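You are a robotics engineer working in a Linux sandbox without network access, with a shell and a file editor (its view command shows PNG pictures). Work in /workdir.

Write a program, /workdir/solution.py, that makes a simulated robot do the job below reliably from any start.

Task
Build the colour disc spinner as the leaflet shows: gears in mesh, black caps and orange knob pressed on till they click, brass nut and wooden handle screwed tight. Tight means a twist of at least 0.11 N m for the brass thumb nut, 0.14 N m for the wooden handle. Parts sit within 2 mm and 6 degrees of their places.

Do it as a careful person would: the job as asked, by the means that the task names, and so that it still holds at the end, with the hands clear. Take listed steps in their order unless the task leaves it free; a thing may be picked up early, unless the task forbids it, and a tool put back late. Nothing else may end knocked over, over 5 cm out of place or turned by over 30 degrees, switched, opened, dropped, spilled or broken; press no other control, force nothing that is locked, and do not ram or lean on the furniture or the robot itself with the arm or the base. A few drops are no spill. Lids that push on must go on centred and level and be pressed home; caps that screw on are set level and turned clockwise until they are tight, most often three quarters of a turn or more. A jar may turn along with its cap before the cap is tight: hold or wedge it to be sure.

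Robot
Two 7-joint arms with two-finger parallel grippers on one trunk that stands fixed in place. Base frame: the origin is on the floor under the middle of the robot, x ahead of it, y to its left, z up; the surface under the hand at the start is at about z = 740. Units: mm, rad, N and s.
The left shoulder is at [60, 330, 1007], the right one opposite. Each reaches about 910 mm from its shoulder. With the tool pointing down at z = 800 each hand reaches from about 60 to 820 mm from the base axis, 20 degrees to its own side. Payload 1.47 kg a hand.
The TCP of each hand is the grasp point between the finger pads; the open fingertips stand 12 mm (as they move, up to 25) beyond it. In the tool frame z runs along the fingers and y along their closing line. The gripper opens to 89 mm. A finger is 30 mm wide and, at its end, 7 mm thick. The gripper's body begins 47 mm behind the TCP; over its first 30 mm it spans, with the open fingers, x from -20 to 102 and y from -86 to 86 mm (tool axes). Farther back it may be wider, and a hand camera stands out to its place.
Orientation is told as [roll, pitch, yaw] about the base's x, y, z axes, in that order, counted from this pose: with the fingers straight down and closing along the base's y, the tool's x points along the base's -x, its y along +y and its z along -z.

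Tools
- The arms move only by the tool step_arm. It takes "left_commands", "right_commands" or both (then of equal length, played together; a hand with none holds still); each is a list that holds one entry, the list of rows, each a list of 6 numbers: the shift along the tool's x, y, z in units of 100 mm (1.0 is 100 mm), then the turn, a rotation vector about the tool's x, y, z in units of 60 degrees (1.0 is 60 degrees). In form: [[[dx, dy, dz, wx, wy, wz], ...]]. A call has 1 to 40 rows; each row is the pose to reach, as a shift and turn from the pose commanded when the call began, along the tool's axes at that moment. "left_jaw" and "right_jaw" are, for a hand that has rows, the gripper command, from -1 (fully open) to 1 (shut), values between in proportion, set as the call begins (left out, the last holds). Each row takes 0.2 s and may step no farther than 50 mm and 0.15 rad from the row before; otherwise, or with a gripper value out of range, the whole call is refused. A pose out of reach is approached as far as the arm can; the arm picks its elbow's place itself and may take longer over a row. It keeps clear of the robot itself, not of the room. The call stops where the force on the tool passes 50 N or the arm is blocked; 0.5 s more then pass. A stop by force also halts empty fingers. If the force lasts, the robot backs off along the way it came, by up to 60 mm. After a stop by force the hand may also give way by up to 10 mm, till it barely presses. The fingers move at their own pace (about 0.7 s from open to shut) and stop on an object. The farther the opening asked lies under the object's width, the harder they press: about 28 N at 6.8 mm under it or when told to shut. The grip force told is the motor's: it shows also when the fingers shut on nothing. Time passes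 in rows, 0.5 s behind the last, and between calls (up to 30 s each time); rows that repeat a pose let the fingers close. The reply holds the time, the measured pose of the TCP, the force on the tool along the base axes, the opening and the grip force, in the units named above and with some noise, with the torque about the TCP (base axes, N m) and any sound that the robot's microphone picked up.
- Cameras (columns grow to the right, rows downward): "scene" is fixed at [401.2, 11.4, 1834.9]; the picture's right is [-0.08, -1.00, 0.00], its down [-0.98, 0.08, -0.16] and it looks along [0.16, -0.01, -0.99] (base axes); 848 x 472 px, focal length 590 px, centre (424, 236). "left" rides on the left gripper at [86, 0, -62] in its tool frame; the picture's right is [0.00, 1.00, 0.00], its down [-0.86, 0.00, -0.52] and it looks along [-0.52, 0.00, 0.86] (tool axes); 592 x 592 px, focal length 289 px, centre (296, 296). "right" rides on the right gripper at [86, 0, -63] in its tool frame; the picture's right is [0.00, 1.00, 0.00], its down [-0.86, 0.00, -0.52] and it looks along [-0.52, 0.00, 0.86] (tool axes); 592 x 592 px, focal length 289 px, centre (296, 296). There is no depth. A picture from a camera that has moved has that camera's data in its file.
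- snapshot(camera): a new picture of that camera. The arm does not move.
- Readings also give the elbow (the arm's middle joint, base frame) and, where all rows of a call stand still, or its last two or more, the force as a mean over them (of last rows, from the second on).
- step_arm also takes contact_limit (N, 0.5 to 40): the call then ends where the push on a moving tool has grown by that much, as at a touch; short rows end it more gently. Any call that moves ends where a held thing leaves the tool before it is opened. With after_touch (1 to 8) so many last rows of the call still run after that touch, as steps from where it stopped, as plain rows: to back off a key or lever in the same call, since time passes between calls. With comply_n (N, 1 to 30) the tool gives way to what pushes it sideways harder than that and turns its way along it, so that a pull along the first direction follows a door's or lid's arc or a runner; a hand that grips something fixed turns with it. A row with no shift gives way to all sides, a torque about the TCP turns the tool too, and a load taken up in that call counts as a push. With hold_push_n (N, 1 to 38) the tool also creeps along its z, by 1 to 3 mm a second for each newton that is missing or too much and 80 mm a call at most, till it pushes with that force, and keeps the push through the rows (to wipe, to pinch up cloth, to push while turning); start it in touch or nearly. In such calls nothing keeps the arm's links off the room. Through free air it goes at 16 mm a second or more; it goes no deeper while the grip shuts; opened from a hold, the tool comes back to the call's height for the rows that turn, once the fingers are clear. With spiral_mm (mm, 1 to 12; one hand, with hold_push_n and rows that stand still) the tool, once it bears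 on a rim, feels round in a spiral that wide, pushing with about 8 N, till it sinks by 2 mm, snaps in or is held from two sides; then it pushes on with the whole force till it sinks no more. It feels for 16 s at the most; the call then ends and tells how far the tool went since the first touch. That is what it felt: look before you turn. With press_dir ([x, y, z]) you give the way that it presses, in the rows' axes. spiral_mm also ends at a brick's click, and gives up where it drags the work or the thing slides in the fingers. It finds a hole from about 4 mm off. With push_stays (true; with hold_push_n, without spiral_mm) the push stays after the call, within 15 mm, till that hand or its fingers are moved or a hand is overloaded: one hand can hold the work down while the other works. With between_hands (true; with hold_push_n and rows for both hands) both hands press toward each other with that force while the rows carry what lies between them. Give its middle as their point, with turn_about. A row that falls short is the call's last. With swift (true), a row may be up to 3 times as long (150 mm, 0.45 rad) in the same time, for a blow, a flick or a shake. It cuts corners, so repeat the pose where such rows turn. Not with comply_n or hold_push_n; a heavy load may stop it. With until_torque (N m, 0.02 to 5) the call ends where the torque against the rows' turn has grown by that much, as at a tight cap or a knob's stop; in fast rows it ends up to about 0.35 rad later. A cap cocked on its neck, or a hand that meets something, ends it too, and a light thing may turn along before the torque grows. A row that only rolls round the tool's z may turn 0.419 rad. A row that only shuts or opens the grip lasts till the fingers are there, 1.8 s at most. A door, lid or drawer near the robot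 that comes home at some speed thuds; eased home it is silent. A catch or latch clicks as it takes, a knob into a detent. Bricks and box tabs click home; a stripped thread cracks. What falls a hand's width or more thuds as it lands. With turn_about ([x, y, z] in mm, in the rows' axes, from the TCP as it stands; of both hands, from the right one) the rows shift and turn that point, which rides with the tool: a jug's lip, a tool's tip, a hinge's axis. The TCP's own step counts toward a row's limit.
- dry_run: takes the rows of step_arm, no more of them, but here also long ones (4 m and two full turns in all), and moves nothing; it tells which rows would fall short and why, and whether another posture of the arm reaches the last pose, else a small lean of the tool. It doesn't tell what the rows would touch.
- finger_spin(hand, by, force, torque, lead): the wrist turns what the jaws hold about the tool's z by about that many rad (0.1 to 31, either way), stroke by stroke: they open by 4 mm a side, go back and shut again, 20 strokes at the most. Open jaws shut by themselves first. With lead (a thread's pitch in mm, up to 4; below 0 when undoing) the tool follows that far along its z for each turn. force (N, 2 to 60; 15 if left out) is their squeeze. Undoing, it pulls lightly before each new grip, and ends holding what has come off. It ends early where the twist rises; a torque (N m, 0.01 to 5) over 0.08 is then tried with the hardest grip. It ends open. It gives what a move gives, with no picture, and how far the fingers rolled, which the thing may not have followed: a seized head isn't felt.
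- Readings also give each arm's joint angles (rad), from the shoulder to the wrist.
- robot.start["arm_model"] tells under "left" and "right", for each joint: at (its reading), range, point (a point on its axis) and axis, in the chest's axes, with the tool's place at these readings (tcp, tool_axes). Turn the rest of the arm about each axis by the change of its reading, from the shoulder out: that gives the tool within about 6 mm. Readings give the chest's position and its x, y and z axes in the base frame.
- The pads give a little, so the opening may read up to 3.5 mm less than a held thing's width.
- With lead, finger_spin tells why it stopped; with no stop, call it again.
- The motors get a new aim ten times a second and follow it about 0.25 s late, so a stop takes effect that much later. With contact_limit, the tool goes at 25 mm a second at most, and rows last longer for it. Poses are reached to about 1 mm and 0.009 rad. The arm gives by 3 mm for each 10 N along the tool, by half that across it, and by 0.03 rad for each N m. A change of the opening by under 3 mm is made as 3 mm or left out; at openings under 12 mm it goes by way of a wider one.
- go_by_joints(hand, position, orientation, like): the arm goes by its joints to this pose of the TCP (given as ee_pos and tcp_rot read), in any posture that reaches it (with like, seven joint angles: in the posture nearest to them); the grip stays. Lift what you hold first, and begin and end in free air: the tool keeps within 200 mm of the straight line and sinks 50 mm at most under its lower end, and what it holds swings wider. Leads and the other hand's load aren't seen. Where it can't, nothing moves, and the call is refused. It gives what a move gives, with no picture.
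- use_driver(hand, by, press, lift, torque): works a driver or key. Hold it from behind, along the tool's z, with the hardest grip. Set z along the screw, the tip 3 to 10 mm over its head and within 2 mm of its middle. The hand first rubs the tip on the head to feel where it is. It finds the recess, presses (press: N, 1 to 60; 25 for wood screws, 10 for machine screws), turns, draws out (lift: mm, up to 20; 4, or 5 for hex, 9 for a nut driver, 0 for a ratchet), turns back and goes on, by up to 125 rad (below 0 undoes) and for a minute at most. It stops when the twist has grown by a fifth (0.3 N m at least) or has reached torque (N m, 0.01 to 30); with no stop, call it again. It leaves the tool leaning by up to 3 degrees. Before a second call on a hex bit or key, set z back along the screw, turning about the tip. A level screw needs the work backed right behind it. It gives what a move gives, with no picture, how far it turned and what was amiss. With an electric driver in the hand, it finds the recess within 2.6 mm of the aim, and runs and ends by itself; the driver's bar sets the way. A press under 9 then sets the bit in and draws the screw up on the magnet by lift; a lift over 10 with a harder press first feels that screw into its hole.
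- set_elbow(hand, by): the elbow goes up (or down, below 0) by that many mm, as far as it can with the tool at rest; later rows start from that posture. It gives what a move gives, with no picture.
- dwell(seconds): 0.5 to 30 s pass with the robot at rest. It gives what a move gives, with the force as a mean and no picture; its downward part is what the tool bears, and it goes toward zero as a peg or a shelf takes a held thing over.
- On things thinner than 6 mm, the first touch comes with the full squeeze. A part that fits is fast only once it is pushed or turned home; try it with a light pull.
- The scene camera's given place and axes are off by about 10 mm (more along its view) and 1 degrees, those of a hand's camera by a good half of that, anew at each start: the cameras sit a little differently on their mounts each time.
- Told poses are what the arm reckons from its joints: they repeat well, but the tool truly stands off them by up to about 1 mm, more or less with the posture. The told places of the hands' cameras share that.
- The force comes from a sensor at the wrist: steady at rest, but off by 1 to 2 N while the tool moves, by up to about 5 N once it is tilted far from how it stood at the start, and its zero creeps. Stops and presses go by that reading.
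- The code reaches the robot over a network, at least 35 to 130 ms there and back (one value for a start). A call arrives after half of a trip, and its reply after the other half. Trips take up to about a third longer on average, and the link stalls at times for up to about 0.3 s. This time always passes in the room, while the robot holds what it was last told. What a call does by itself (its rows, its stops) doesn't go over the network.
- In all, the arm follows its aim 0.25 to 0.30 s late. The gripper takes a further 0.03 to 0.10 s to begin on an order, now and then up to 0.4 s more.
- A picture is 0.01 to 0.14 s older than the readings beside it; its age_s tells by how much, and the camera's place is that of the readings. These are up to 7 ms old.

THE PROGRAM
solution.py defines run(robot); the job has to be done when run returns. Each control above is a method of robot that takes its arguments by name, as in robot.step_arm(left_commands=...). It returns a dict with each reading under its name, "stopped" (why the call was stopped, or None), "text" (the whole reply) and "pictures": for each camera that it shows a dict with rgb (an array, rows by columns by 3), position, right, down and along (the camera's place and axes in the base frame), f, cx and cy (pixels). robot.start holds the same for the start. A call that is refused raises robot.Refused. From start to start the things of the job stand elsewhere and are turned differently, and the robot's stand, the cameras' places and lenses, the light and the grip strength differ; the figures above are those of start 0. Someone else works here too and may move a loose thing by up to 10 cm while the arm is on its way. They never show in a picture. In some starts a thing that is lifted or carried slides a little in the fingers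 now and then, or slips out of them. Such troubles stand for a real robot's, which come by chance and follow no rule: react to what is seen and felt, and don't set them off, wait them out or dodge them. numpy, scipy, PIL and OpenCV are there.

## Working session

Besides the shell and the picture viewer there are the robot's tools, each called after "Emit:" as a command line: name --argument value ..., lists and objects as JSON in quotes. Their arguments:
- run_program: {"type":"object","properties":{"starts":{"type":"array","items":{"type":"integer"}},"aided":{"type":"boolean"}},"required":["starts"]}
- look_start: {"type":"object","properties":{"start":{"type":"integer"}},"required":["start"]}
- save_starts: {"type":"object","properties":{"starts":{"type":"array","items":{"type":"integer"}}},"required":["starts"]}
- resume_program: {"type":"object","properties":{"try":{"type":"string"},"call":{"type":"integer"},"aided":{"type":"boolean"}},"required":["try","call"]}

Start 0 reads:
time: 0.0
left_ee_pos: [448.3, 114.8, 1033.2]
left_tcp_rot: [0.0, 0.0, 0.0]
left_contact_force: [0.0, 0.0, 0.0]
left_ft_torque: [0.0, 0.0, 0.0]
left_finger_gap: 88.8
left_grip_force: 0.0
left_joint angles: [0.717, -0.12, -0.199, 1.981, -0.024, 1.279, -2.615]
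left_elbow: [79.0, 328.2, 1304.1]
right_ee_pos: [415.5, -203.5, 1086.1]
right_tcp_rot: [0.0, 0.002, 0.0]
right_contact_force: [0.0, 0.0, 0.0]
right_ft_torque: [0.0, 0.0, 0.0]
right_finger_gap: 88.8
right_grip_force: 0.0
right_joint angles: [1.401, -0.546, -0.791, 2.023, -0.379, 1.527, -2.436]
right_elbow: [77.1, -455.0, 1276.9]
chest position: [0.0, -0.0, 1006.9]
chest axes: [[1.0, 0.0004, 0.0], [-0.0004, 1.0, 0.0], [0.0, 0.0, 1.0]]
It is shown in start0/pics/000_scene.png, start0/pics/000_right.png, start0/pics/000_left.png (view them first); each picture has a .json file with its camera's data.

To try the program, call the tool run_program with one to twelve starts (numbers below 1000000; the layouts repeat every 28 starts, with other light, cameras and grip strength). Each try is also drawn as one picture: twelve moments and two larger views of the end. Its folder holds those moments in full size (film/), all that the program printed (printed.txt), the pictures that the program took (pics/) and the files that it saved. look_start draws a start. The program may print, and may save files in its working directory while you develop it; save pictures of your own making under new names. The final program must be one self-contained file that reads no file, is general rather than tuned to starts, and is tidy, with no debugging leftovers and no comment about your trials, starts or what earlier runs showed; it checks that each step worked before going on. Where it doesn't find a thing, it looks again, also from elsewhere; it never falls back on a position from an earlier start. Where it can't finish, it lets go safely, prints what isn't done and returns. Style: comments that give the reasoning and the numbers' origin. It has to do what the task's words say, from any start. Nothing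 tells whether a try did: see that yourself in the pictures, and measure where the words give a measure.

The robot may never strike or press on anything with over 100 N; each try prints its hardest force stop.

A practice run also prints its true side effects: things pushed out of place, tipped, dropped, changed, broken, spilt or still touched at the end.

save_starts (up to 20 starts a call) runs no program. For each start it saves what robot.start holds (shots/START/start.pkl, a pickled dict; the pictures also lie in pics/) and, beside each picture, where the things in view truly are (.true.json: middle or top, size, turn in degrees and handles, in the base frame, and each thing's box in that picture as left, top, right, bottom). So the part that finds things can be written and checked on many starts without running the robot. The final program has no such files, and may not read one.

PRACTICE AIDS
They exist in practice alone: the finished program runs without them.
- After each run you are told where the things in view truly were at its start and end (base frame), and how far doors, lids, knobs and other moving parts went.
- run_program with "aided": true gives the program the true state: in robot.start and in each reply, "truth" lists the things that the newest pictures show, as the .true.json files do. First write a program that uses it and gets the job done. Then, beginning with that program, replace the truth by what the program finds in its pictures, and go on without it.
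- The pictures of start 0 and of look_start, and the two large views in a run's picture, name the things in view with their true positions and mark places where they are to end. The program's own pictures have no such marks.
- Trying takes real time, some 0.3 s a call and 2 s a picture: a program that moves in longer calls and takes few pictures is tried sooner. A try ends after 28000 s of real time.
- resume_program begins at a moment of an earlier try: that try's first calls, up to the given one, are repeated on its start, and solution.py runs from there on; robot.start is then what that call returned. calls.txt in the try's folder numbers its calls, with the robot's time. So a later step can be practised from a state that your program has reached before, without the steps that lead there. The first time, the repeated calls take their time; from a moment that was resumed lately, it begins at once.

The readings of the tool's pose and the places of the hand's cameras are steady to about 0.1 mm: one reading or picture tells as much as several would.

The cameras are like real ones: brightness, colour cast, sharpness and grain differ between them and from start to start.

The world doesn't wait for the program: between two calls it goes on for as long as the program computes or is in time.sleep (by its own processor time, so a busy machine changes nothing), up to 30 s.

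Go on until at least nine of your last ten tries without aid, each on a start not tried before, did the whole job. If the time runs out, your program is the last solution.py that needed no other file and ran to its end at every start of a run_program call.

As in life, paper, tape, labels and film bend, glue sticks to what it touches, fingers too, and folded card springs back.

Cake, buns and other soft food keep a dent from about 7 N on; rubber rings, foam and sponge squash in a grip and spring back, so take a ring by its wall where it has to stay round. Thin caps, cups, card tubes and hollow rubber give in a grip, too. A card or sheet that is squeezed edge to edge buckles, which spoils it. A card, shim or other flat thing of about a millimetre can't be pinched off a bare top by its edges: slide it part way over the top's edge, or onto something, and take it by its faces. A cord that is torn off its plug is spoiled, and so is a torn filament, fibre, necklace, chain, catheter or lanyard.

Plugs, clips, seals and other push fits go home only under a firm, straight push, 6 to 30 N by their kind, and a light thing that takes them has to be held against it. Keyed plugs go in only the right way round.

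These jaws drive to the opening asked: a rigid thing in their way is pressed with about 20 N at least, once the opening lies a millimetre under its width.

```bash
cd /workdir; ls -laR . | head -50; cat start0/pics/*.json; nproc; free -g; python3 -c "import numpy, scipy, cv2, PIL; print(numpy.__version__, scipy.__version__, cv2.__version__, PIL.__version__)"; python3 --version
```

```text
.:
total 16
drwxr-xr-x  4 agent agent 4096 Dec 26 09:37 .
drwxr-xr-x 22 root  root  4096 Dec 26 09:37 ..
drwxr-xr-x  2 agent agent 4096 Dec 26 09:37 pics
drwxr-xr-x  3 agent agent 4096 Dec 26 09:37 start0

./pics:
total 8
drwxr-xr-x 2 agent agent 4096 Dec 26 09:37 .
drwxr-xr-x 4 agent agent 4096 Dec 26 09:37 ..

./start0:
total 12
drwxr-xr-x 3 agent agent 4096 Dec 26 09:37 .
drwxr-xr-x 4 agent agent 4096 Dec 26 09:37 ..
drwxr-xr-x 2 agent agent 4096 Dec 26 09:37 pics

./start0/pics:
total 1432
drwxr-xr-x 2 agent agent   4096 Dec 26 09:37 .
drwxr-xr-x 3 agent agent   4096 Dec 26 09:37 ..
-rw-r--r-- 1 agent agent    194 Jan  1  1970 000_left.json
-rw-r--r-- 1 agent agent 414660 Jan  1  1970 000_left.png
-rw-r--r-- 1 agent agent    196 Jan  1  1970 000_right.json
-rw-r--r-- 1 agent agent 533393 Jan  1  1970 000_right.png
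-rw-r--r-- 1 agent agent    196 Jan  1  1970 000_scene.json
-rw-r--r-- 1 agent agent 487843 Jan  1  1970 000_scene.png
{"position": [363.3, 114.8, 1095.2], "right": [-0.0014, 1.0, -0.0012], "down": [0.8549, 0.0018, 0.5189], "along": [0.5189, -0.0002, -0.8549], "f": 289.2, "cx": 296.0, "cy": 296.0, "age_s": 0.05}{"position": [329.7, -203.6, 1149.5], "right": [-0.0011, 1.0, -0.0009], "down": [0.8555, 0.0014, 0.5178], "along": [0.5178, -0.0003, -0.8555], "f": 289.2, "cx": 296.0, "cy": 296.0, "age_s": 0.039}{"position": [401.2, 11.4, 1834.9], "right": [-0.0799, -0.9968, 0.0], "down": [-0.9845, 0.0789, -0.1566], "along": [0.1561, -0.0125, -0.9877], "f": 589.8, "cx": 424.0, "cy": 236.0, "age_s": 0.044}2
               total        used        free      shared  buff/cache   available
Mem:               3           0           3           0           0           3
Swap:              0           0           0
2.3.5 1.16.1 4.12.0 12.3.0
Python 3.13.15
```

View /workdir/start0/pics/000_scene.png

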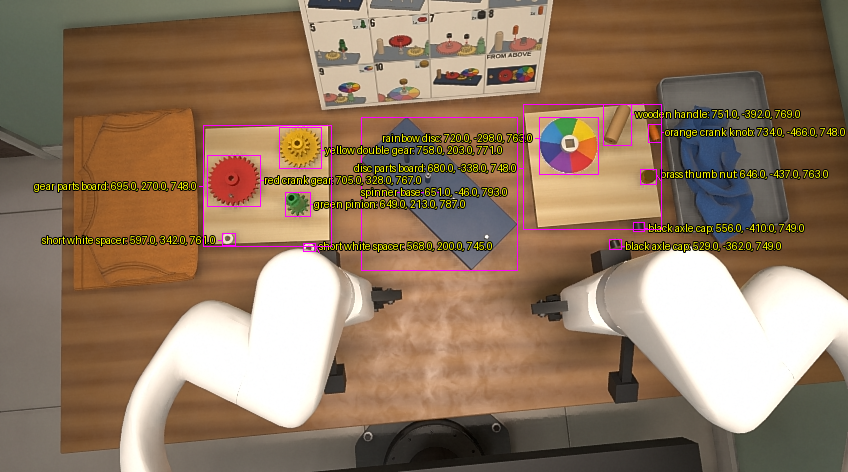

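View /workdir/start0/pics/000_right.png

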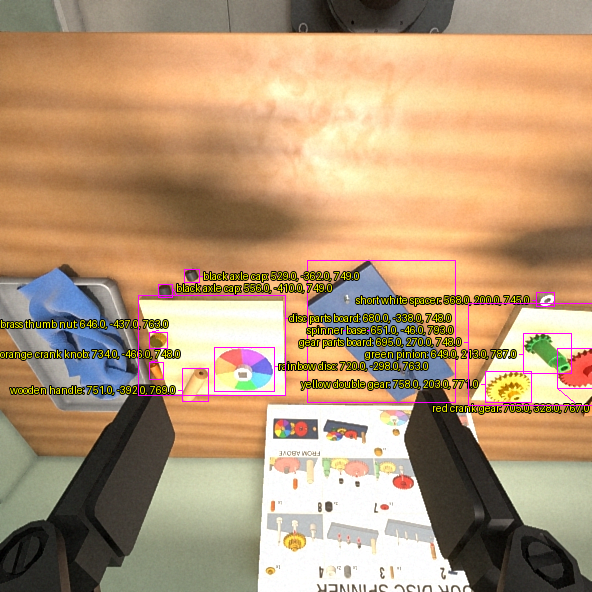

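View /workdir/start0/pics/000_left.png

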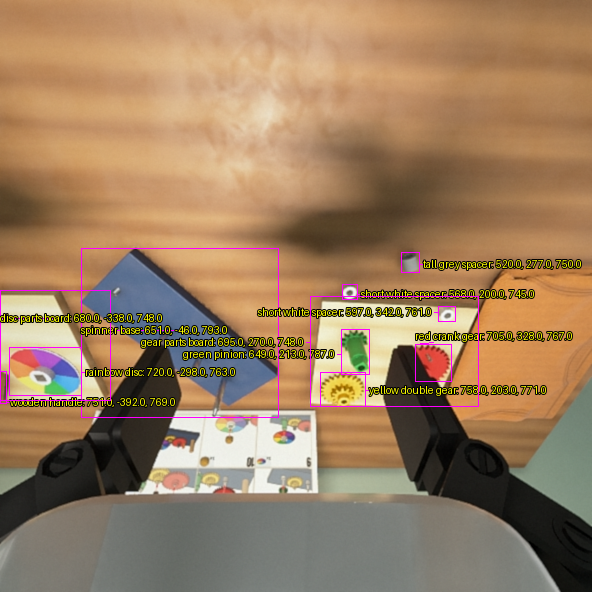

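Emit:
save_starts --starts '[0,1,2,3,4,5,6,7,8,9,10,11,12,13]'

```text
shots/0: start.pkl, pics/000_scene.true.json, pics/000_right.true.json, pics/000_left.true.json
shots/1: start.pkl, pics/000_scene.true.json, pics/000_right.true.json, pics/000_left.true.json
shots/2: start.pkl, pics/000_scene.true.json, pics/000_right.true.json, pics/000_left.true.json
shots/3: start.pkl, pics/000_scene.true.json, pics/000_right.true.json, pics/000_left.true.json
shots/4: start.pkl, pics/000_scene.true.json, pics/000_right.true.json, pics/000_left.true.json
shots/5: start.pkl, pics/000_scene.true.json, pics/000_right.true.json, pics/000_left.true.json
shots/6: start.pkl, pics/000_scene.true.json, pics/000_right.true.json, pics/000_left.true.json
shots/7: start.pkl, pics/000_scene.true.json, pics/000_right.true.json, pics/000_left.true.json
shots/8: start.pkl, pics/000_scene.true.json, pics/000_right.true.json, pics/000_left.true.json
shots/9: start.pkl, pics/000_scene.true.json, pics/000_right.true.json, pics/000_left.true.json
shots/10: start.pkl, pics/000_scene.true.json, pics/000_right.true.json, pics/000_left.true.json
shots/11: start.pkl, pics/000_scene.true.json, pics/000_right.true.json, pics/000_left.true.json
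shots/12: start.pkl, pics/000_scene.true.json, pics/000_right.true.json, pics/000_left.true.json
shots/13: start.pkl, pics/000_scene.true.json, pics/000_right.true.json, pics/000_left.true.json
```

```bash
cd /workdir; ls -R shots/0; cat shots/0/pics/000_scene.true.json; echo; python3 -c "
import pickle
s=pickle.load(open('shots/0/start.pkl','rb'))
for k,v in s.items():
    if k=='pictures':
        for c,p in v.items(): print(c,{a:(b if a!='rgb' else b.shape) for a,b in p.items()})
    else: print(k,':',v)
"
```

```text
shots/0:
pics
start.pkl

shots/0/pics:
000_left.json
000_left.png
000_left.true.json
000_right.json
000_right.png
000_right.true.json
000_scene.json
000_scene.png
000_scene.true.json
{"time_s": 0.0, "things": [{"name": "spinner base", "centre": [651.0, -46.0, 793.0], "size": [290.0, 120.0, 106.0], "yaw": 40.0, "tilt": 0, "foot_top_z": [740.0, 846.0], "box": [361, 117, 517, 270]}, {"name": "short white spacer", "centre": [597.0, 342.0, 761.0], "size": [20.0, 19.0, 10.0], "yaw": -60.0, "tilt": 0, "foot_top_z": [756.0, 766.0], "box": [222, 233, 235, 245]}, {"name": "short white spacer", "centre": [568.0, 200.0, 745.0], "size": [20.0, 19.0, 10.0], "yaw": 140.0, "tilt": 0, "foot_top_z": [740.0, 750.0], "box": [303, 243, 315, 251]}, {"name": "tall grey spacer", "centre": [520.0, 277.0, 750.0], "size": [20.0, 19.0, 20.0], "yaw": 112.0, "tilt": 90, "foot_top_z": [737.0, 762.0]}, {"name": "yellow double gear", "centre": [758.0, 203.0, 771.0], "size": [77.0, 77.0, 30.0], "yaw": -66.0, "tilt": 0, "foot_top_z": [756.0, 786.0], "box": [279, 127, 321, 168]}, {"name": "green pinion", "centre": [649.0, 213.0, 787.0], "size": [40.0, 40.0, 62.0], "yaw": 38.0, "tilt": 0, "foot_top_z": [756.0, 818.0], "box": [285, 192, 310, 216]}, {"name": "red crank gear", "centre": [705.0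, 328.0, 767.0], "size": [95.0, 95.0, 22.0], "yaw": -5.0, "tilt": 0, "foot_top_z": [756.0, 778.0], "box": [207, 155, 260, 206]}, {"name": "rainbow disc", "centre": [720.0, -298.0, 763.0], "size": [110.0, 110.0, 14.0], "yaw": -90.0, "tilt": 0, "foot_top_z": [756.0, 770.0], "box": [539, 117, 598, 174]}, {"name": "black axle cap", "centre": [529.0, -362.0, 749.0], "size": [18.0, 18.0, 14.0], "yaw": -76.0, "tilt": 90, "foot_top_z": [738.0, 760.0], "box": [609, 239, 621, 249]}, {"name": "black axle cap", "centre": [556.0, -410.0, 749.0], "size": [18.0, 18.0, 14.0], "yaw": -89.0, "tilt": 89, "foot_top_z": [740.0, 758.0], "box": [633, 222, 644, 231]}, {"name": "orange crank knob", "centre": [734.0, -466.0, 748.0], "size": [16.0, 16.0, 30.0], "yaw": 103.0, "tilt": 90, "foot_top_z": [737.0, 759.0], "box": [648, 124, 661, 142]}, {"name": "brass thumb nut", "centre": [646.0, -437.0, 763.0], "size": [26.0, 25.0, 15.0], "yaw": 16.0, "tilt": 0, "foot_top_z": [756.0, 771.0], "box": [640, 169, 656, 184]}, {"name": "wooden handle", "centre": [751.0, -392.0, 769.0], "size": [26.0, 25.0, 75.0], "yaw": 60.0, "tilt": 90, "foot_top_z": [756.0, 781.0], "box": [603, 104, 631, 145]}, {"name": "gear parts board", "centre": [695.0, 270.0, 748.0], "size": [230.0, 220.0, 16.0], "yaw": -93.0, "tilt": 0, "foot_top_z": [740.0, 756.0], "box": [203, 125, 331, 246]}, {"name": "disc parts board", "centre": [680.0, -338.0, 748.0], "size": [230.0, 220.0, 16.0], "yaw": -90.0, "tilt": 0, "foot_top_z": [740.0, 756.0], "box": [523, 104, 661, 229]}]}
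stopped : None
text : time: 0.0
left_ee_pos: [448.3, 114.8, 1033.2]
left_tcp_rot: [0.0, 0.0, 0.0]
left_contact_force: [0.0, 0.0, 0.0]
left_ft_torque: [0.0, 0.0, 0.0]
left_finger_gap: 88.8
left_grip_force: 0.0
left_joint angles: [0.717, -0.12, -0.199, 1.981, -0.024, 1.279, -2.615]
left_elbow: [79.0, 328.2, 1304.1]
right_ee_pos: [415.5, -203.5, 1086.1]
right_tcp_rot: [0.0, 0.002, 0.0]
right_contact_force: [0.0, 0.0, 0.0]
right_ft_torque: [0.0, 0.0, 0.0]
right_finger_gap: 88.8
right_grip_force: 0.0
right_joint angles: [1.401, -0.546, -0.791, 2.023, -0.379, 1.527, -2.436]
right_elbow: [77.1, -455.0, 1276.9]
chest position: [0.0, -0.0, 1006.9]
chest axes: [[1.0, 0.0004, 0.0], [-0.0004, 1.0, 0.0], [0.0, 0.0, 1.0]]
time : 0.0
left_ee_pos : [448.3, 114.8, 1033.2]
left_tcp_rot : [0.0, 0.0, 0.0]
left_contact_force : [0.0, 0.0, 0.0]
left_ft_torque : [0.0, 0.0, 0.0]
left_finger_gap : 88.8
left_grip_force : 0.0
left_joint angles : [0.717, -0.12, -0.199, 1.981, -0.024, 1.279, -2.615]
left_elbow : [79.0, 328.2, 1304.1]
right_ee_pos : [415.5, -203.5, 1086.1]
right_tcp_rot : [0.0, 0.002, 0.0]
right_contact_force : [0.0, 0.0, 0.0]
right_ft_torque : [0.0, 0.0, 0.0]
right_finger_gap : 88.8
right_grip_force : 0.0
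right_joint angles : [1.401, -0.546, -0.791, 2.023, -0.379, 1.527, -2.436]
right_elbow : [77.1, -455.0, 1276.9]
chest position : [0.0, -0.0, 1006.9]
chest axes : [[1.0, 0.0004, 0.0], [-0.0004, 1.0, 0.0], [0.0, 0.0, 1.0]]
scene {'position': array([ 401.2,   11.4, 1834.9]), 'right': array([-0.0799, -0.9968,  0.    ]), 'down': array([-0.9845,  0.0789, -0.1566]), 'along': array([ 0.1561, -0.0125, -0.9877]), 'f': 589.8, 'cx': 424.0, 'cy': 236.0, 'age_s': 0.044, 'rgb': (472, 848, 3)}
right {'position': array([ 329.7, -203.6, 1149.5]), 'right': array([-1.1e-03,  1.0e+00, -9.0e-04]), 'down': array([0.8555, 0.0014, 0.5178]), 'along': array([ 5.178e-01, -3.000e-04, -8.555e-01]), 'f': 289.2, 'cx': 296.0, 'cy': 296.0, 'age_s': 0.039, 'rgb': (592, 592, 3)}
left {'position': array([ 363.3,  114.8, 1095.2]), 'right': array([-0.0014,  1.    , -0.0012]), 'down': array([0.8549, 0.0018, 0.5189]), 'along': array([ 5.189e-01, -2.000e-04, -8.549e-01]), 'f': 289.2, 'cx': 296.0, 'cy': 296.0, 'age_s': 0.05, 'rgb': (592, 592, 3)}
arm_model : {'left': {'at': [0.71768, -0.12095, -0.19949, 1.9806, -0.02513, 1.27898, -2.61485], 'range': [[-3.05433, 3.05433], [-2.02458, 2.05949], [-3.05433, 3.05433], [-0.05236, 3.15905], [-3.05433, 3.05433], [-1.65806, 3.10669], [-3.05433, 3.05433]], 'point': [[60.0, 330.0, 0.0], [60.0, 330.0, 0.0], [33.4, 353.3, 290.9], [78.7, 327.5, 297.1], [382.5, 153.0, 273.0], [382.5, 153.0, 273.0], [448.2, 114.8, 176.0]], 'axis': [[0.0, 0.0, -1.0], [0.6577, 0.7533, 0.0], [0.0909, -0.0794, -0.9927], [0.4964, 0.8678, -0.0239], [-0.8281, 0.4816, 0.287], [0.5028, 0.8644, 0.0001], [-0.0006, 0.0003, 1.0]], 'slides': [False, False, False, False, False, False, False], 'tcp': [448.3, 114.8, 26.2], 'tool_axes': [[-1.0, 0.0002, -0.0006], [0.0002, 1.0, -0.0003], [0.0006, -0.0003, -1.0]]}, 'right':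 {'at': [1.4008, -0.54576, -0.79151, 2.02284, -0.37804, 1.52646, -2.43578], 'range': [[-3.05433, 3.05433], [-2.02458, 2.05949], [-3.05433, 3.05433], [-0.05236, 3.15905], [-3.05433, 3.05433], [-1.65806, 3.10669], [-3.05433, 3.05433]], 'point': [[60.0, -330.0, 0.0], [60.0, -330.0, 0.0], [34.3, -479.9, 250.4], [76.4, -455.1, 269.6], [357.9, -252.9, 326.1], [357.9, -252.9, 326.1], [415.7, -203.7, 229.0]], 'axis': [[0.0, 0.0, 1.0], [-0.9856, 0.1691, 0.0], [-0.0878, -0.5116, 0.8547], [-0.5899, 0.7181, 0.3693], [0.7604, 0.6478, -0.0451], [-0.6485, 0.7612, 0.0006], [-0.0009, -0.0001, -1.0]], 'slides': [False, False, False, False, False, False, False], 'tcp': [415.5, -203.7, 79.2], 'tool_axes': [[-1.0, 0.0002, 0.0009], [0.0002, 1.0, -0.0001], [-0.0009, -0.0001, -1.0]]}}
```

Emit:
save_starts --starts '[14,15,16,17,18,19,20,21,22,23,24,25,26,27]'

```text
shots/14: start.pkl, pics/000_scene.true.json, pics/000_right.true.json, pics/000_left.true.json
shots/15: start.pkl, pics/000_scene.true.json, pics/000_right.true.json, pics/000_left.true.json
shots/16: start.pkl, pics/000_scene.true.json, pics/000_right.true.json, pics/000_left.true.json
shots/17: start.pkl, pics/000_scene.true.json, pics/000_right.true.json, pics/000_left.true.json
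shots/18: start.pkl, pics/000_scene.true.json, pics/000_right.true.json, pics/000_left.true.json
shots/19: start.pkl, pics/000_scene.true.json, pics/000_right.true.json, pics/000_left.true.json
shots/20: start.pkl, pics/000_scene.true.json, pics/000_right.true.json, pics/000_left.true.json
shots/21: start.pkl, pics/000_scene.true.json, pics/000_right.true.json, pics/000_left.true.json
shots/22: start.pkl, pics/000_scene.true.json, pics/000_right.true.json, pics/000_left.true.json
shots/23: start.pkl, pics/000_scene.true.json, pics/000_right.true.json, pics/000_left.true.json
shots/24: start.pkl, pics/000_scene.true.json, pics/000_right.true.json, pics/000_left.true.json
shots/25: start.pkl, pics/000_scene.true.json, pics/000_right.true.json, pics/000_left.true.json
shots/26: start.pkl, pics/000_scene.true.json, pics/000_right.true.json, pics/000_left.true.json
shots/27: start.pkl, pics/000_scene.true.json, pics/000_right.true.json, pics/000_left.true.json
```

```bash
cd /workdir; mkdir -p tmp; python3 -c "
from PIL import Image
im=Image.open('shots/0/pics/000_scene.png'); im.crop((280,0,570,130)).resize((1450,650),Image.LANCZOS).save('tmp/a.png')
ims=[Image.open(f'shots/{i}/pics/000_scene.png') for i in range(6)]
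W=Image.new('RGB',(848*2,472*3))
for i,m in enumerate(ims): W.paste(m,((i%2)*848,(i//2)*472))
W.save('tmp/b.png')
"
```

```text
(no output)
```

View /workdir/tmp/b.png

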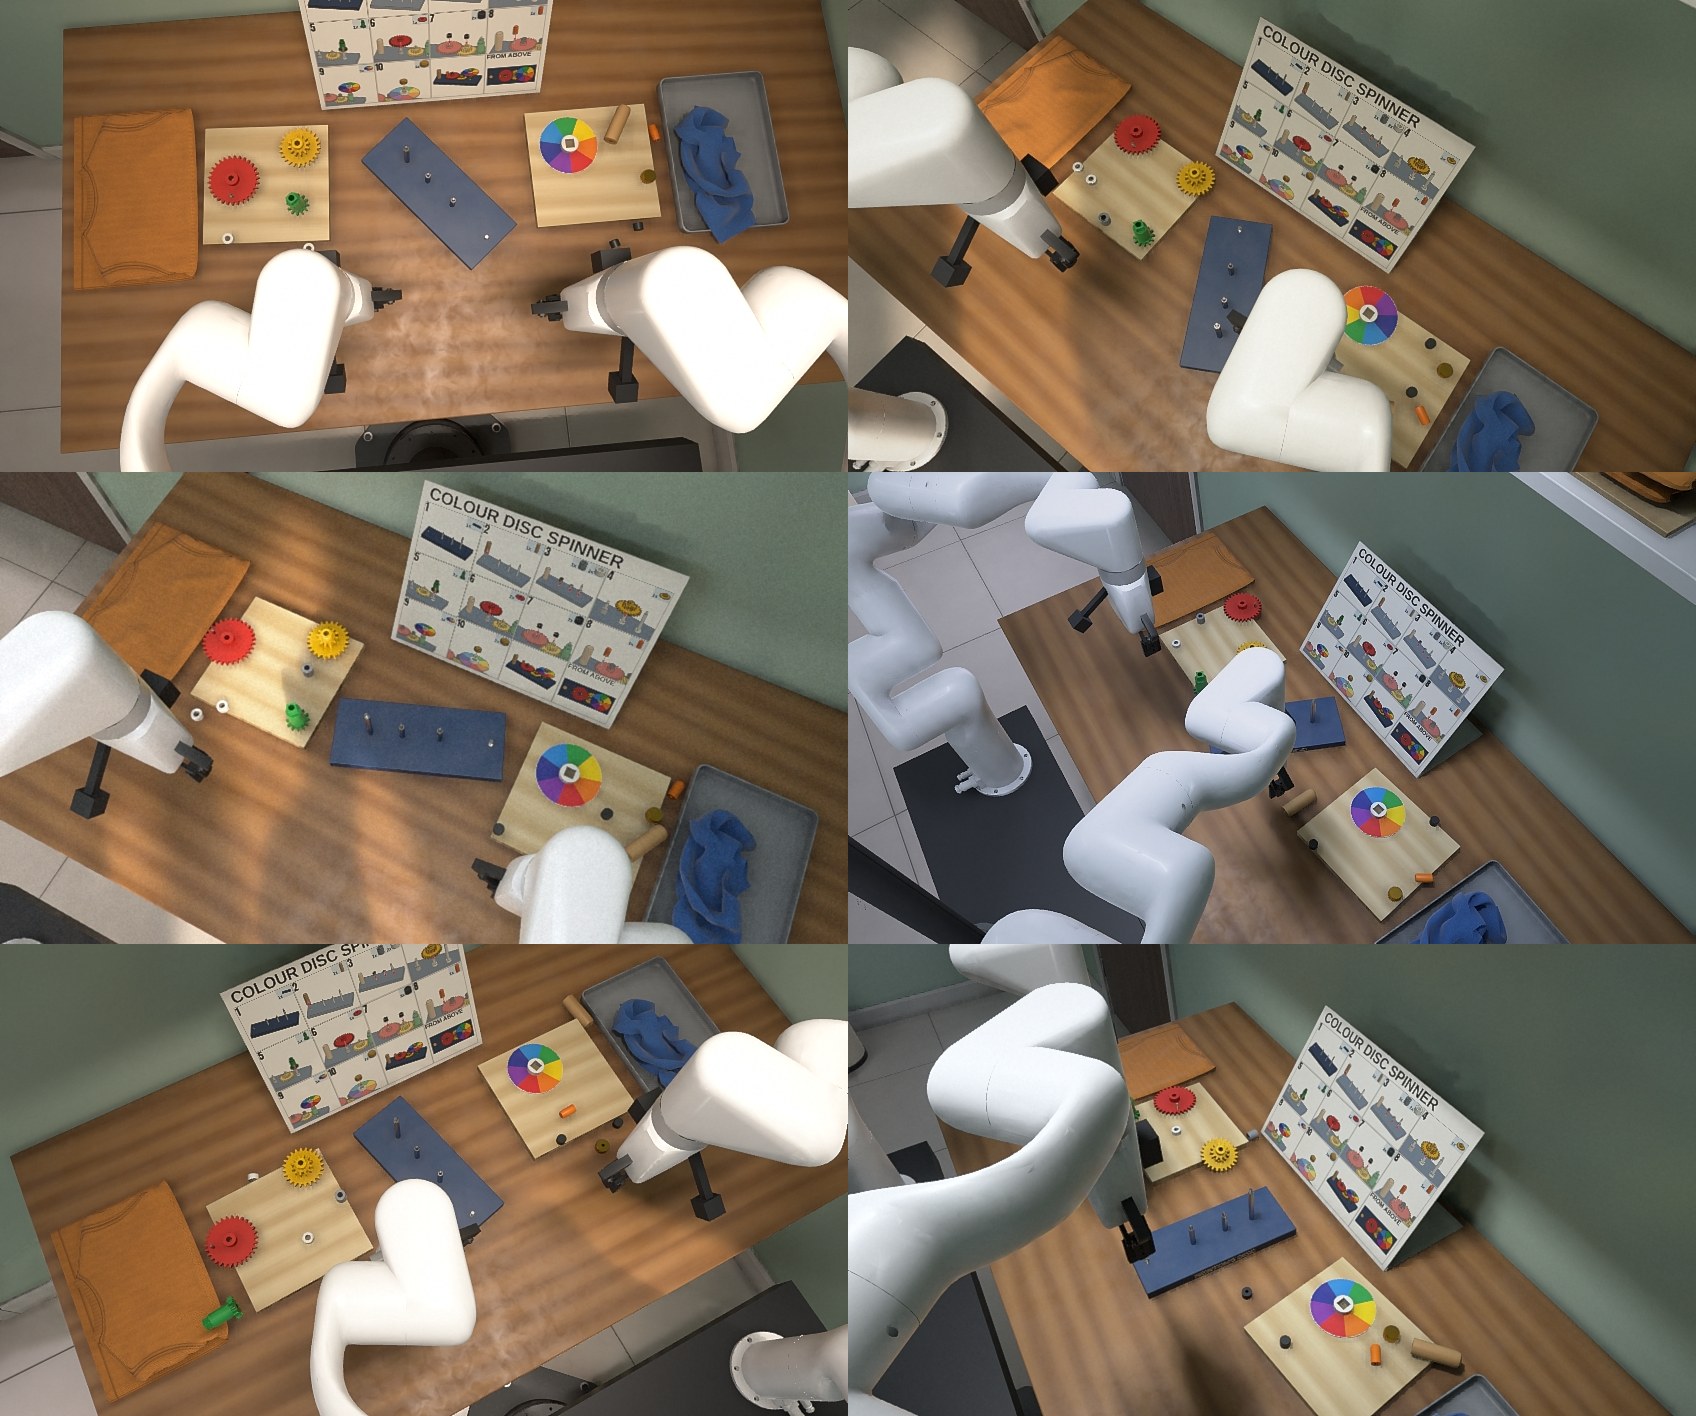

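```bash
cd /workdir; cat > tmp/tab.py <<'E'
import json,pickle,collections
D=collections.defaultdict(list)
for i in range(28):
    seen={}
    for c in ('scene','left','right'):
        t=json.load(open(f'shots/{i}/pics/000_{c}.true.json'))
        for th in t['things']:
            seen[(th['name'],tuple(th['centre']))]=th
    for (n,c),th in seen.items():
        D[n].append((i,th))
for n,l in D.items():
    print('==',n,len(l), l[0][1]['size'])
    print(' | '.join(f"{i}:{int(th['centre'][0])},{int(th['centre'][1])},{int(th['centre'][2])} y{th['yaw']:.0f} t{th['tilt']}" for i,th in l))
E
python3 tmp/tab.py
```

```text
== spinner base 28 [290.0, 120.0, 106.0]
0:651,-46,793 y40 t0 | 1:570,54,793 y-152 t0 | 2:670,-46,793 y110 t0 | 3:597,92,793 y-24 t0 | 4:647,15,793 y14 t0 | 5:557,-93,793 y-3 t0 | 6:602,-141,793 y13 t0 | 7:618,-5,793 y-154 t0 | 8:568,-42,793 y-87 t0 | 9:578,-139,793 y-179 t0 | 10:638,96,793 y168 t0 | 11:650,42,793 y-168 t0 | 12:593,-2,793 y158 t0 | 13:622,86,793 y11 t0 | 14:611,148,793 y-167 t0 | 15:632,71,793 y4 t0 | 16:652,-148,793 y171 t0 | 17:655,84,793 y-160 t0 | 18:659,50,793 y-114 t0 | 19:569,12,793 y173 t0 | 20:549,-50,793 y-101 t0 | 21:544,-48,793 y-54 t0 | 22:545,-72,793 y-156 t0 | 23:670,-50,793 y-90 t0 | 24:639,168,793 y1 t0 | 25:610,-48,793 y20 t0 | 26:630,-67,793 y-153 t0 | 27:581,45,793 y-165 t0
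== short white spacer 56 [20.0, 19.0, 10.0]
0:597,342,761 y-60 t0 | 0:568,200,745 y140 t0 | 1:589,449,761 y9 t0 | 1:585,409,761 y36 t0 | 2:543,325,745 y55 t180 | 2:573,285,761 y33 t0 | 3:576,264,761 y50 t0 | 3:528,418,761 y64 t0 | 4:784,309,750 y71 t90 | 4:627,265,761 y-135 t0 | 5:623,191,761 y-104 t0 | 5:555,193,761 y-149 t0 | 6:544,281,745 y-18 t180 | 6:566,204,750 y119 t40 | 7:655,324,761 y14 t0 | 7:822,206,745 y-129 t180 | 8:565,323,761 y-90 t0 | 8:506,272,750 y-86 t90 | 9:609,349,761 y-177 t0 | 9:614,252,761 y-52 t0 | 10:586,541,745 y-30 t180 | 10:613,379,761 y-94 t0 | 11:651,313,761 y-87 t0 | 11:549,190,745 y10 t180 | 12:571,159,750 y2 t90 | 12:611,364,761 y-172 t0 | 13:616,346,761 y22 t0 | 13:556,327,750 y89 t90 | 14:480,457,745 y110 t180 | 14:668,469,761 y22 t0 | 15:579,205,761 y-96 t0 | 15:816,364,745 y169 t180 | 16:642,253,761 y-36 t0 | 16:657,161,761 y-54 t0 | 17:653,433,761 y-118 t0 | 17:669,383,761 y99 t0 | 18:582,445,761 y-75 t0 | 18:530,371,745 y152 t180 | 19:556,369,750 y2 t90 | 19:513,300,750 y-81 t90 | 20:581,379,745 y-144 t180 | 20:484,178,745 y-3 t180 | 21:545,340,761 y85 t0 | 21:526,290,761 y-154 t0 | 22:522,259,761 y112 t0 | 22:749,179,750 y-78 t90 | 23:673,306,761 y172 t0 | 23:605,282,750 y97 t90 | 24:799,336,750 y105 t90 | 24:565,348,761 y-89 t0 | 25:633,163,761 y70 t0 | 25:678,158,761 y127 t0 | 26:648,239,761 y-94 t0 | 26:667,188,761 y53 t0 | 27:735,263,761 y78 t0 | 27:514,280,750 y-88 t90
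== tall grey spacer 28 [20.0, 19.0, 20.0]
0:520,277,750 y112 t90 | 1:538,328,766 y180 t0 | 2:696,185,766 y-117 t0 | 3:615,452,766 y-45 t0 | 4:669,180,766 y45 t0 | 5:760,106,750 y-89 t90 | 6:644,296,766 y107 t0 | 7:628,409,766 y100 t0 | 8:770,245,750 y-86 t90 | 9:670,190,766 y168 t0 | 10:646,539,750 y-39 t180 | 11:707,358,766 y160 t0 | 12:525,264,766 y20 t0 | 13:593,391,766 y91 t0 | 14:733,428,766 y115 t0 | 15:556,401,750 y-117 t90 | 16:588,256,766 y115 t0 | 17:628,350,766 y-126 t0 | 18:653,314,766 y-159 t0 | 19:593,309,766 y46 t0 | 20:486,333,750 y72 t90 | 21:607,382,750 y16 t90 | 22:540,219,766 y-27 t0 | 23:715,197,766 y-84 t0 | 24:610,346,766 y18 t0 | 25:654,272,766 y-64 t0 | 26:544,269,750 y120 t90 | 27:643,336,766 y148 t0
== yellow double gear 28 [77.0, 77.0, 30.0]
0:758,203,771 y-66 t0 | 1:712,250,771 y65 t0 | 2:766,184,771 y3 t0 | 3:665,293,771 y-91 t0 | 4:754,218,771 y102 t0 | 5:669,80,769 y85 t23 | 6:692,96,771 y-62 t0 | 7:697,219,771 y-100 t0 | 8:705,151,771 y-118 t0 | 9:774,177,771 y89 t0 | 10:758,301,771 y16 t0 | 11:713,216,771 y17 t0 | 12:680,228,771 y-90 t0 | 13:728,281,771 y-91 t0 | 14:721,342,771 y-161 t0 | 15:722,217,771 y-91 t0 | 16:746,82,771 y56 t0 | 17:715,268,771 y57 t0 | 18:730,278,771 y-90 t0 | 19:680,178,771 y-90 t0 | 20:680,178,771 y-90 t0 | 21:680,178,771 y-90 t0 | 22:680,144,771 y-87 t0 | 23:813,148,771 y-110 t0 | 24:693,336,771 y86 t0 | 25:744,215,771 y97 t0 | 26:575,208,771 y-85 t0 | 27:697,195,771 y-179 t0
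== green pinion 28 [40.0, 40.0, 62.0]
0:649,213,787 y38 t0 | 1:558,248,787 y149 t0 | 2:608,155,787 y45 t0 | 3:515,267,787 y-111 t0 | 4:573,455,760 y-175 t90 | 5:560,289,787 y79 t0 | 6:503,81,755 y75 t101 | 7:528,413,755 y88 t101 | 8:459,339,756 y91 t100 | 9:695,127,787 y106 t0 | 10:614,451,787 y-173 t0 | 11:531,402,756 y-98 t100 | 12:542,399,787 y-122 t0 | 13:618,267,787 y-91 t0 | 14:636,291,787 y-171 t0 | 15:607,262,787 y96 t0 | 16:589,137,787 y105 t0 | 17:599,420,787 y-47 t0 | 18:506,275,756 y89 t100 | 19:527,146,787 y51 t0 | 20:548,247,787 y-70 t0 | 21:543,154,787 y-22 t0 | 22:571,124,787 y-87 t0 | 23:622,181,787 y-68 t0 | 24:606,289,787 y160 t0 | 25:516,247,756 y-93 t100 | 26:610,125,787 y122 t0 | 27:616,470,760 y179 t92
== red crank gear 28 [95.0, 95.0, 22.0]
0:705,328,767 y-5 t0 | 1:718,409,767 y30 t0 | 2:686,344,767 y-93 t0 | 3:722,433,767 y143 t0 | 4:686,389,767 y-96 t0 | 5:664,283,767 y76 t0 | 6:743,264,767 y-37 t0 | 7:755,382,767 y96 t0 | 8:653,300,767 y-30 t0 | 9:733,312,767 y171 t0 | 10:588,300,767 y-180 t0 | 11:786,333,767 y160 t0 | 12:734,368,767 y13 t0 | 13:751,393,767 y-1 t0 | 14:591,494,767 y-179 t0 | 15:720,332,767 y-91 t0 | 16:778,245,767 y-173 t0 | 17:791,410,767 y125 t0 | 18:705,423,767 y113 t0 | 19:675,293,767 y-90 t0 | 20:664,314,767 y-64 t0 | 21:715,327,767 y50 t0 | 22:741,272,765 y-89 t18 | 23:829,283,767 y106 t0 | 24:702,455,767 y-81 t0 | 25:735,321,767 y-87 t0 | 26:762,264,767 y-149 t0 | 27:736,365,767 y-1 t0
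== rainbow disc 28 [110.0, 110.0, 14.0]
0:720,-298,763 y-90 t0 | 1:689,-172,763 y88 t0 | 2:720,-298,763 y-90 t0 | 3:660,-188,763 y-83 t0 | 4:731,-269,763 y-161 t0 | 5:675,-336,763 y-83 t0 | 6:714,-349,763 y-89 t0 | 7:764,-226,763 y-178 t0 | 8:693,-292,763 y3 t0 | 9:734,-300,763 y-36 t0 | 10:717,-132,763 y-94 t0 | 11:615,-166,762 y-59 t16 | 12:697,-266,763 y-173 t0 | 13:709,-173,763 y4 t0 | 14:673,-146,763 y-87 t0 | 15:720,-248,763 y-90 t0 | 16:692,-321,763 y-95 t0 | 17:711,-189,763 y-85 t0 | 18:720,-198,763 y-90 t0 | 19:691,-334,763 y101 t0 | 20:707,-285,763 y-90 t0 | 21:707,-295,763 y-98 t0 | 22:687,-317,763 y-97 t0 | 23:770,-298,763 y-90 t0 | 24:675,-74,763 y-170 t0 | 25:749,-249,763 y1 t0 | 26:702,-368,763 y13 t0 | 27:670,-248,763 y-90 t0
== black axle cap 56 [18.0, 18.0, 14.0]
0:529,-362,749 y-76 t90 | 0:556,-410,749 y-89 t89 | 1:712,-290,763 y-45 t0 | 1:620,-307,763 y-79 t0 | 2:585,-230,763 y-172 t0 | 2:684,-377,763 y-176 t0 | 3:511,-175,763 y86 t0 | 3:739,-266,763 y111 t0 | 4:560,-354,747 y-23 t0 | 4:578,-234,763 y-83 t0 | 5:559,-340,763 y158 t0 | 5:556,-224,747 y-72 t180 | 6:526,-313,747 y-114 t180 | 6:568,-399,763 y142 t0 | 7:695,-366,763 y176 t0 | 7:596,-420,749 y7 t90 | 8:569,-423,763 y-135 t0 | 8:493,-330,747 y-170 t0 | 9:661,-406,763 y-43 t0 | 9:621,-341,763 y133 t0 | 10:589,-67,763 y97 t0 | 10:577,-132,763 y-124 t0 | 11:723,-417,747 y83 t180 | 11:836,-243,749 y-172 t88 | 12:638,-117,749 y-179 t90 | 12:600,-251,763 y-116 t0 | 13:606,-149,763 y45 t0 | 13:581,-190,763 y178 t0 | 14:628,-245,763 y-107 t0 | 14:685,-234,763 y169 t0 | 15:661,-138,749 y85 t90 | 15:688,-343,763 y-179 t0 | 16:813,-360,749 y-59 t90 | 16:599,-277,763 y99 t0 | 17:757,-333,763 y142 t0 | 17:571,-201,763 y122 t0 | 18:584,-250,763 y-74 t0 | 18:768,-327,763 y-146 t0 | 19:596,-346,763 y-6 t0 |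 19:638,-205,747 y-8 t180 | 20:672,-376,763 y-162 t0 | 20:609,-363,763 y80 t0 | 21:558,-404,763 y-64 t0 | 21:620,-377,763 y-168 t0 | 22:731,-431,763 y-55 t0 | 22:637,-457,763 y128 t0 | 23:663,-328,763 y140 t0 | 23:625,-309,763 y-160 t0 | 24:696,-185,763 y34 t0 | 24:584,-128,763 y88 t0 | 25:487,-212,749 y-55 t90 | 25:588,-376,763 y-110 t0 | 26:583,-373,763 y150 t0 | 26:690,-501,763 y111 t0 | 27:559,-231,763 y-103 t0 | 27:588,-267,763 y65 t0
== orange crank knob 28 [16.0, 16.0, 30.0]
0:734,-466,748 y103 t90 | 1:598,-342,764 y-32 t90 | 2:777,-468,748 y-103 t90 | 3:646,-342,764 y-125 t90 | 4:621,-274,764 y-176 t90 | 5:667,-432,764 y144 t90 | 6:577,-459,764 y122 t90 | 7:689,-425,748 y-86 t90 | 8:722,-426,764 y47 t90 | 9:529,-466,748 y-179 t90 | 10:639,-293,756 y177 t43 | 11:728,-340,764 y-18 t90 | 12:716,-181,764 y-171 t90 | 13:794,-282,764 y-155 t90 | 14:656,-294,764 y104 t90 | 15:581,-318,764 y95 t90 | 16:783,-399,764 y-131 t90 | 17:572,-268,764 y-29 t90 | 18:588,-207,764 y-23 t90 | 19:560,-288,764 y176 t90 | 20:476,-374,748 y-20 t90 | 21:540,-301,764 y-45 t90 | 22:540,-316,764 y-139 t90 | 23:782,-390,764 y-118 t90 | 24:644,-177,764 y64 t90 | 25:558,-302,748 y14 t90 | 26:584,-498,764 y-135 t90 | 27:640,-402,764 y85 t90
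== brass thumb nut 28 [26.0, 25.0, 15.0]
0:646,-437,763 y16 t0 | 1:687,-334,763 y104 t0 | 2:715,-446,763 y-19 t0 | 3:582,-337,763 y-101 t0 | 4:533,-300,747 y-94 t180 | 5:710,-417,763 y-150 t0 | 6:689,-484,763 y97 t0 | 7:592,-326,763 y51 t0 | 8:493,-269,747 y71 t180 | 9:658,-467,753 y-178 t90 | 10:758,-268,763 y-44 t0 | 11:619,-314,763 y116 t0 | 12:621,-376,763 y-50 t0 | 13:614,-300,763 y-61 t0 | 14:522,-81,763 y-73 t0 | 15:773,-374,763 y-88 t0 | 16:645,-483,763 y46 t0 | 17:620,-217,763 y61 t0 | 18:600,-322,763 y35 t0 | 19:635,-447,763 y50 t0 | 20:592,-440,763 y-50 t0 | 21:691,-419,763 y-165 t0 | 22:530,-372,763 y-174 t0 | 23:635,-224,763 y180 t0 | 24:704,-252,763 y-94 t0 | 25:582,-432,763 y-78 t0 | 26:643,-487,763 y-100 t0 | 27:630,-160,754 y72 t49
== wooden handle 28 [26.0, 25.0, 75.0]
0:751,-392,769 y60 t90 | 1:559,-262,769 y-154 t90 | 2:666,-446,769 y59 t90 | 3:543,-83,753 y-87 t90 | 4:801,-415,753 y-84 t90 | 5:746,-481,769 y39 t90 | 6:550,-501,753 y-154 t90 | 7:779,-331,769 y-165 t90 | 8:470,-453,753 y-130 t90 | 9:596,-262,769 y-2 t90 | 10:624,-149,769 y-157 t90 | 11:493,-378,753 y48 t90 | 12:698,-396,769 y127 t90 | 13:677,-269,769 y-14 t90 | 14:701,-293,769 y-172 t90 | 15:563,-138,753 y-65 t90 | 16:737,-434,769 y9 t90 | 17:668,-328,769 y165 t90 | 18:640,-200,769 y150 t90 | 19:553,-449,769 y-80 t90 | 20:724,-410,769 y93 t90 | 21:847,-426,753 y155 t90 | 22:573,-438,769 y154 t90 | 23:587,-435,753 y-176 t90 | 24:790,-190,769 y118 t90 | 25:747,-384,769 y-117 t90 | 26:579,-429,769 y-54 t90 | 27:537,-370,769 y75 t90
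== gear parts board 22 [230.0, 220.0, 16.0]
0:695,270,748 y-93 t0 | 1:630,338,748 y-90 t0 | 2:680,238,748 y-90 t0 | 3:615,354,748 y-91 t0 | 4:664,288,748 y-88 t0 | 5:632,203,748 y-90 t0 | 6:686,193,748 y-90 t0 | 7:685,300,748 y-94 t0 | 8:630,238,748 y-90 t0 | 9:680,238,748 y-90 t0 | 12:630,288,748 y-90 t0 | 13:678,341,748 y-91 t0 | 15:674,278,748 y-91 t0 | 16:684,186,748 y-95 t0 | 17:693,335,748 y-86 t0 | 19:630,238,748 y-90 t0 | 20:630,238,748 y-90 t0 | 21:630,238,748 y-90 t0 | 22:627,202,748 y-87 t0 | 24:667,394,748 y-81 t0 | 25:693,263,748 y-87 t0 | 27:637,285,748 y-88 t0
== disc parts board 25 [230.0, 220.0, 16.0]
0:680,-338,748 y-90 t0 | 1:620,-249,748 y-89 t0 | 2:680,-338,748 y-90 t0 | 3:626,-233,748 y-83 t0 | 4:680,-288,748 y-90 t0 | 5:640,-380,748 y-83 t0 | 7:680,-288,748 y-90 t0 | 8:633,-340,748 y-95 t0 | 9:680,-338,748 y-90 t0 | 11:678,-277,748 y-83 t0 | 12:630,-288,748 y-90 t0 | 13:685,-198,748 y-87 t0 | 14:635,-188,748 y-87 t0 | 15:680,-288,748 y-90 t0 | 17:675,-232,748 y-85 t0 | 18:680,-238,748 y-90 t0 | 19:637,-344,748 y-93 t0 | 20:630,-338,748 y-90 t0 | 21:630,-338,748 y-90 t0 | 22:642,-351,748 y-97 t0 | 23:730,-338,748 y-90 t0 | 24:683,-141,748 y-84 t0 | 25:680,-338,748 y-90 t0 | 26:677,-388,748 y-85 t0 | 27:630,-288,748 y-90 t0Traceback (most recent call last):
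  File "/workdir/tmp/tab.py", line 12, in <module>
    print('==',n,len(l), l[0][1]['size'])
                         ~~~~~~~^^^^^^^^
KeyError: 'size'
```

```bash
cd /workdir; cat > tmp/tab.py <<'E'
import json,pickle,collections
D=collections.defaultdict(list)
for i in range(28):
    seen={}
    for c in ('scene','left','right'):
        t=json.load(open(f'shots/{i}/pics/000_{c}.true.json'))
        for th in t['things']:
            if 'size' not in th: print(i,c,th)
            else: D[th['name']].append(th['size'])
for k in D: print(k,set(map(tuple,D[k])))
E
python3 tmp/tab.py | cut -c1-250 | head -40
python3 -c "
from PIL import Image
im=Image.open('shots/2/pics/000_scene.png'); im.crop((380,0,700,270)).resize((1600,1350),Image.LANCZOS).save('tmp/a.png')"
```

```text
2 scene {'name': 'blue cloth', 'centre': [661.0, -558.0, 766.0], 'corners': [[509.0, -549.0, 767.0], [540.0, -618.0, 765.0], [760.0, -600.0, 747.0], [736.0, -501.0, 755.0]], 'top_z': 801.0, 'own_corners': [[783.0, -555.0, 745.0], [676.0, -595.0, 745.
2 left {'name': 'blue cloth', 'centre': [661.0, -558.0, 766.0], 'corners': [[509.0, -549.0, 767.0], [540.0, -618.0, 765.0], [760.0, -600.0, 747.0], [736.0, -501.0, 755.0]], 'top_z': 801.0, 'own_corners': [[783.0, -555.0, 745.0], [676.0, -595.0, 745.0
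2 right {'name': 'blue cloth', 'centre': [661.0, -558.0, 766.0], 'corners': [[509.0, -549.0, 767.0], [540.0, -618.0, 765.0], [760.0, -600.0, 747.0], [736.0, -501.0, 755.0]], 'top_z': 801.0, 'own_corners': [[783.0, -555.0, 745.0], [676.0, -595.0, 745.
12 scene {'name': 'orange t-shirt', 'centre': [645.0, 555.0, 746.0], 'corners': [[478.0, 679.0, 742.0], [482.0, 462.0, 743.0], [807.0, 460.0, 749.0], [811.0, 679.0, 742.0]], 'top_z': 759.0, 'own_corners': [[811.0, 679.0, 742.0], [478.0, 679.0, 742.0]
12 left {'name': 'orange t-shirt', 'centre': [645.0, 555.0, 746.0], 'corners': [[478.0, 679.0, 742.0], [482.0, 462.0, 743.0], [807.0, 460.0, 749.0], [811.0, 679.0, 742.0]], 'top_z': 759.0, 'own_corners': [[811.0, 679.0, 742.0], [478.0, 679.0, 742.0],
12 right {'name': 'orange t-shirt', 'centre': [645.0, 555.0, 746.0], 'corners': [[478.0, 679.0, 742.0], [482.0, 462.0, 743.0], [807.0, 460.0, 749.0], [811.0, 679.0, 742.0]], 'top_z': 759.0, 'own_corners': [[811.0, 679.0, 742.0], [478.0, 679.0, 742.0]
16 scene {'name': 'blue cloth', 'centre': [661.0, -608.0, 766.0], 'corners': [[509.0, -599.0, 767.0], [540.0, -668.0, 765.0], [760.0, -650.0, 747.0], [736.0, -551.0, 755.0]], 'top_z': 801.0, 'own_corners': [[783.0, -605.0, 745.0], [676.0, -645.0, 745
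16 left {'name': 'blue cloth', 'centre': [661.0, -608.0, 766.0], 'corners': [[509.0, -599.0, 767.0], [540.0, -668.0, 765.0], [760.0, -650.0, 747.0], [736.0, -551.0, 755.0]], 'top_z': 801.0, 'own_corners': [[783.0, -605.0, 745.0], [676.0, -645.0, 745.
16 right {'name': 'blue cloth', 'centre': [661.0, -608.0, 766.0], 'corners': [[509.0, -599.0, 767.0], [540.0, -668.0, 765.0], [760.0, -650.0, 747.0], [736.0, -551.0, 755.0]], 'top_z': 801.0, 'own_corners': [[783.0, -605.0, 745.0], [676.0, -645.0, 745
19 scene {'name': 'blue cloth', 'centre': [611.0, -558.0, 766.0], 'corners': [[459.0, -549.0, 767.0], [490.0, -618.0, 765.0], [710.0, -600.0, 747.0], [686.0, -501.0, 755.0]], 'top_z': 801.0, 'own_corners': [[733.0, -555.0, 745.0], [626.0, -595.0, 745
19 left {'name': 'blue cloth', 'centre': [611.0, -558.0, 766.0], 'corners': [[459.0, -549.0, 767.0], [490.0, -618.0, 765.0], [710.0, -600.0, 747.0], [686.0, -501.0, 755.0]], 'top_z': 801.0, 'own_corners': [[733.0, -555.0, 745.0], [626.0, -595.0, 745.
19 right {'name': 'blue cloth', 'centre': [611.0, -558.0, 766.0], 'corners': [[459.0, -549.0, 767.0], [490.0, -618.0, 765.0], [710.0, -600.0, 747.0], [686.0, -501.0, 755.0]], 'top_z': 801.0, 'own_corners': [[733.0, -555.0, 745.0], [626.0, -595.0, 745
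20 scene {'name': 'blue cloth', 'centre': [611.0, -558.0, 766.0], 'corners': [[459.0, -549.0, 767.0], [490.0, -618.0, 765.0], [710.0, -600.0, 747.0], [686.0, -501.0, 755.0]], 'top_z': 801.0, 'own_corners': [[733.0, -555.0, 745.0], [626.0, -595.0, 745
20 left {'name': 'blue cloth', 'centre': [611.0, -558.0, 766.0], 'corners': [[459.0, -549.0, 767.0], [490.0, -618.0, 765.0], [710.0, -600.0, 747.0], [686.0, -501.0, 755.0]], 'top_z': 801.0, 'own_corners': [[733.0, -555.0, 745.0], [626.0, -595.0, 745.
20 right {'name': 'blue cloth', 'centre': [611.0, -558.0, 766.0], 'corners': [[459.0, -549.0, 767.0], [490.0, -618.0, 765.0], [710.0, -600.0, 747.0], [686.0, -501.0, 755.0]], 'top_z': 801.0, 'own_corners': [[733.0, -555.0, 745.0], [626.0, -595.0, 745
24 scene {'name': 'blue cloth', 'centre': [661.0, -408.0, 766.0], 'corners': [[509.0, -399.0, 767.0], [540.0, -468.0, 765.0], [760.0, -450.0, 747.0], [736.0, -351.0, 755.0]], 'top_z': 801.0, 'own_corners': [[783.0, -405.0, 745.0], [675.0, -445.0, 745
24 left {'name': 'blue cloth', 'centre': [661.0, -408.0, 766.0], 'corners': [[509.0, -399.0, 767.0], [540.0, -468.0, 765.0], [760.0, -450.0, 747.0], [736.0, -351.0, 755.0]], 'top_z': 801.0, 'own_corners': [[783.0, -405.0, 745.0], [675.0, -445.0, 745.
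24 right {'name': 'blue cloth', 'centre': [661.0, -408.0, 766.0], 'corners': [[509.0, -399.0, 767.0], [540.0, -468.0, 765.0], [760.0, -450.0, 747.0], [736.0, -351.0, 755.0]], 'top_z': 801.0, 'own_corners': [[783.0, -405.0, 745.0], [675.0, -445.0, 745
26 scene {'name': 'blue cloth', 'centre': [661.0, -609.0, 766.0], 'corners': [[508.0, -599.0, 767.0], [539.0, -669.0, 765.0], [760.0, -650.0, 747.0], [736.0, -551.0, 755.0]], 'top_z': 801.0, 'own_corners': [[783.0, -605.0, 745.0], [675.0, -645.0, 745
26 left {'name': 'blue cloth', 'centre': [661.0, -609.0, 766.0], 'corners': [[508.0, -599.0, 767.0], [539.0, -669.0, 765.0], [760.0, -650.0, 747.0], [736.0, -551.0, 755.0]], 'top_z': 801.0, 'own_corners': [[783.0, -605.0, 745.0], [675.0, -645.0, 745.
26 right {'name': 'blue cloth', 'centre': [661.0, -609.0, 766.0], 'corners': [[508.0, -599.0, 767.0], [539.0, -669.0, 765.0], [760.0, -650.0, 747.0], [736.0, -551.0, 755.0]], 'top_z': 801.0, 'own_corners': [[783.0, -605.0, 745.0], [675.0, -645.0, 745
spinner base {(290.0, 120.0, 106.0)}
short white spacer {(20.0, 19.0, 10.0)}
tall grey spacer {(20.0, 19.0, 20.0)}
yellow double gear {(77.0, 77.0, 30.0)}
green pinion {(40.0, 40.0, 62.0)}
red crank gear {(95.0, 95.0, 22.0)}
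rainbow disc {(110.0, 110.0, 14.0)}
black axle cap {(18.0, 18.0, 14.0)}
orange crank knob {(16.0, 16.0, 30.0)}
brass thumb nut {(26.0, 25.0, 15.0)}
wooden handle {(26.0, 25.0, 75.0)}
gear parts board {(230.0, 220.0, 16.0)}
disc parts board {(230.0, 220.0, 16.0)}
spinner leaflet {(420.0, 193.0, 265.0)}
```

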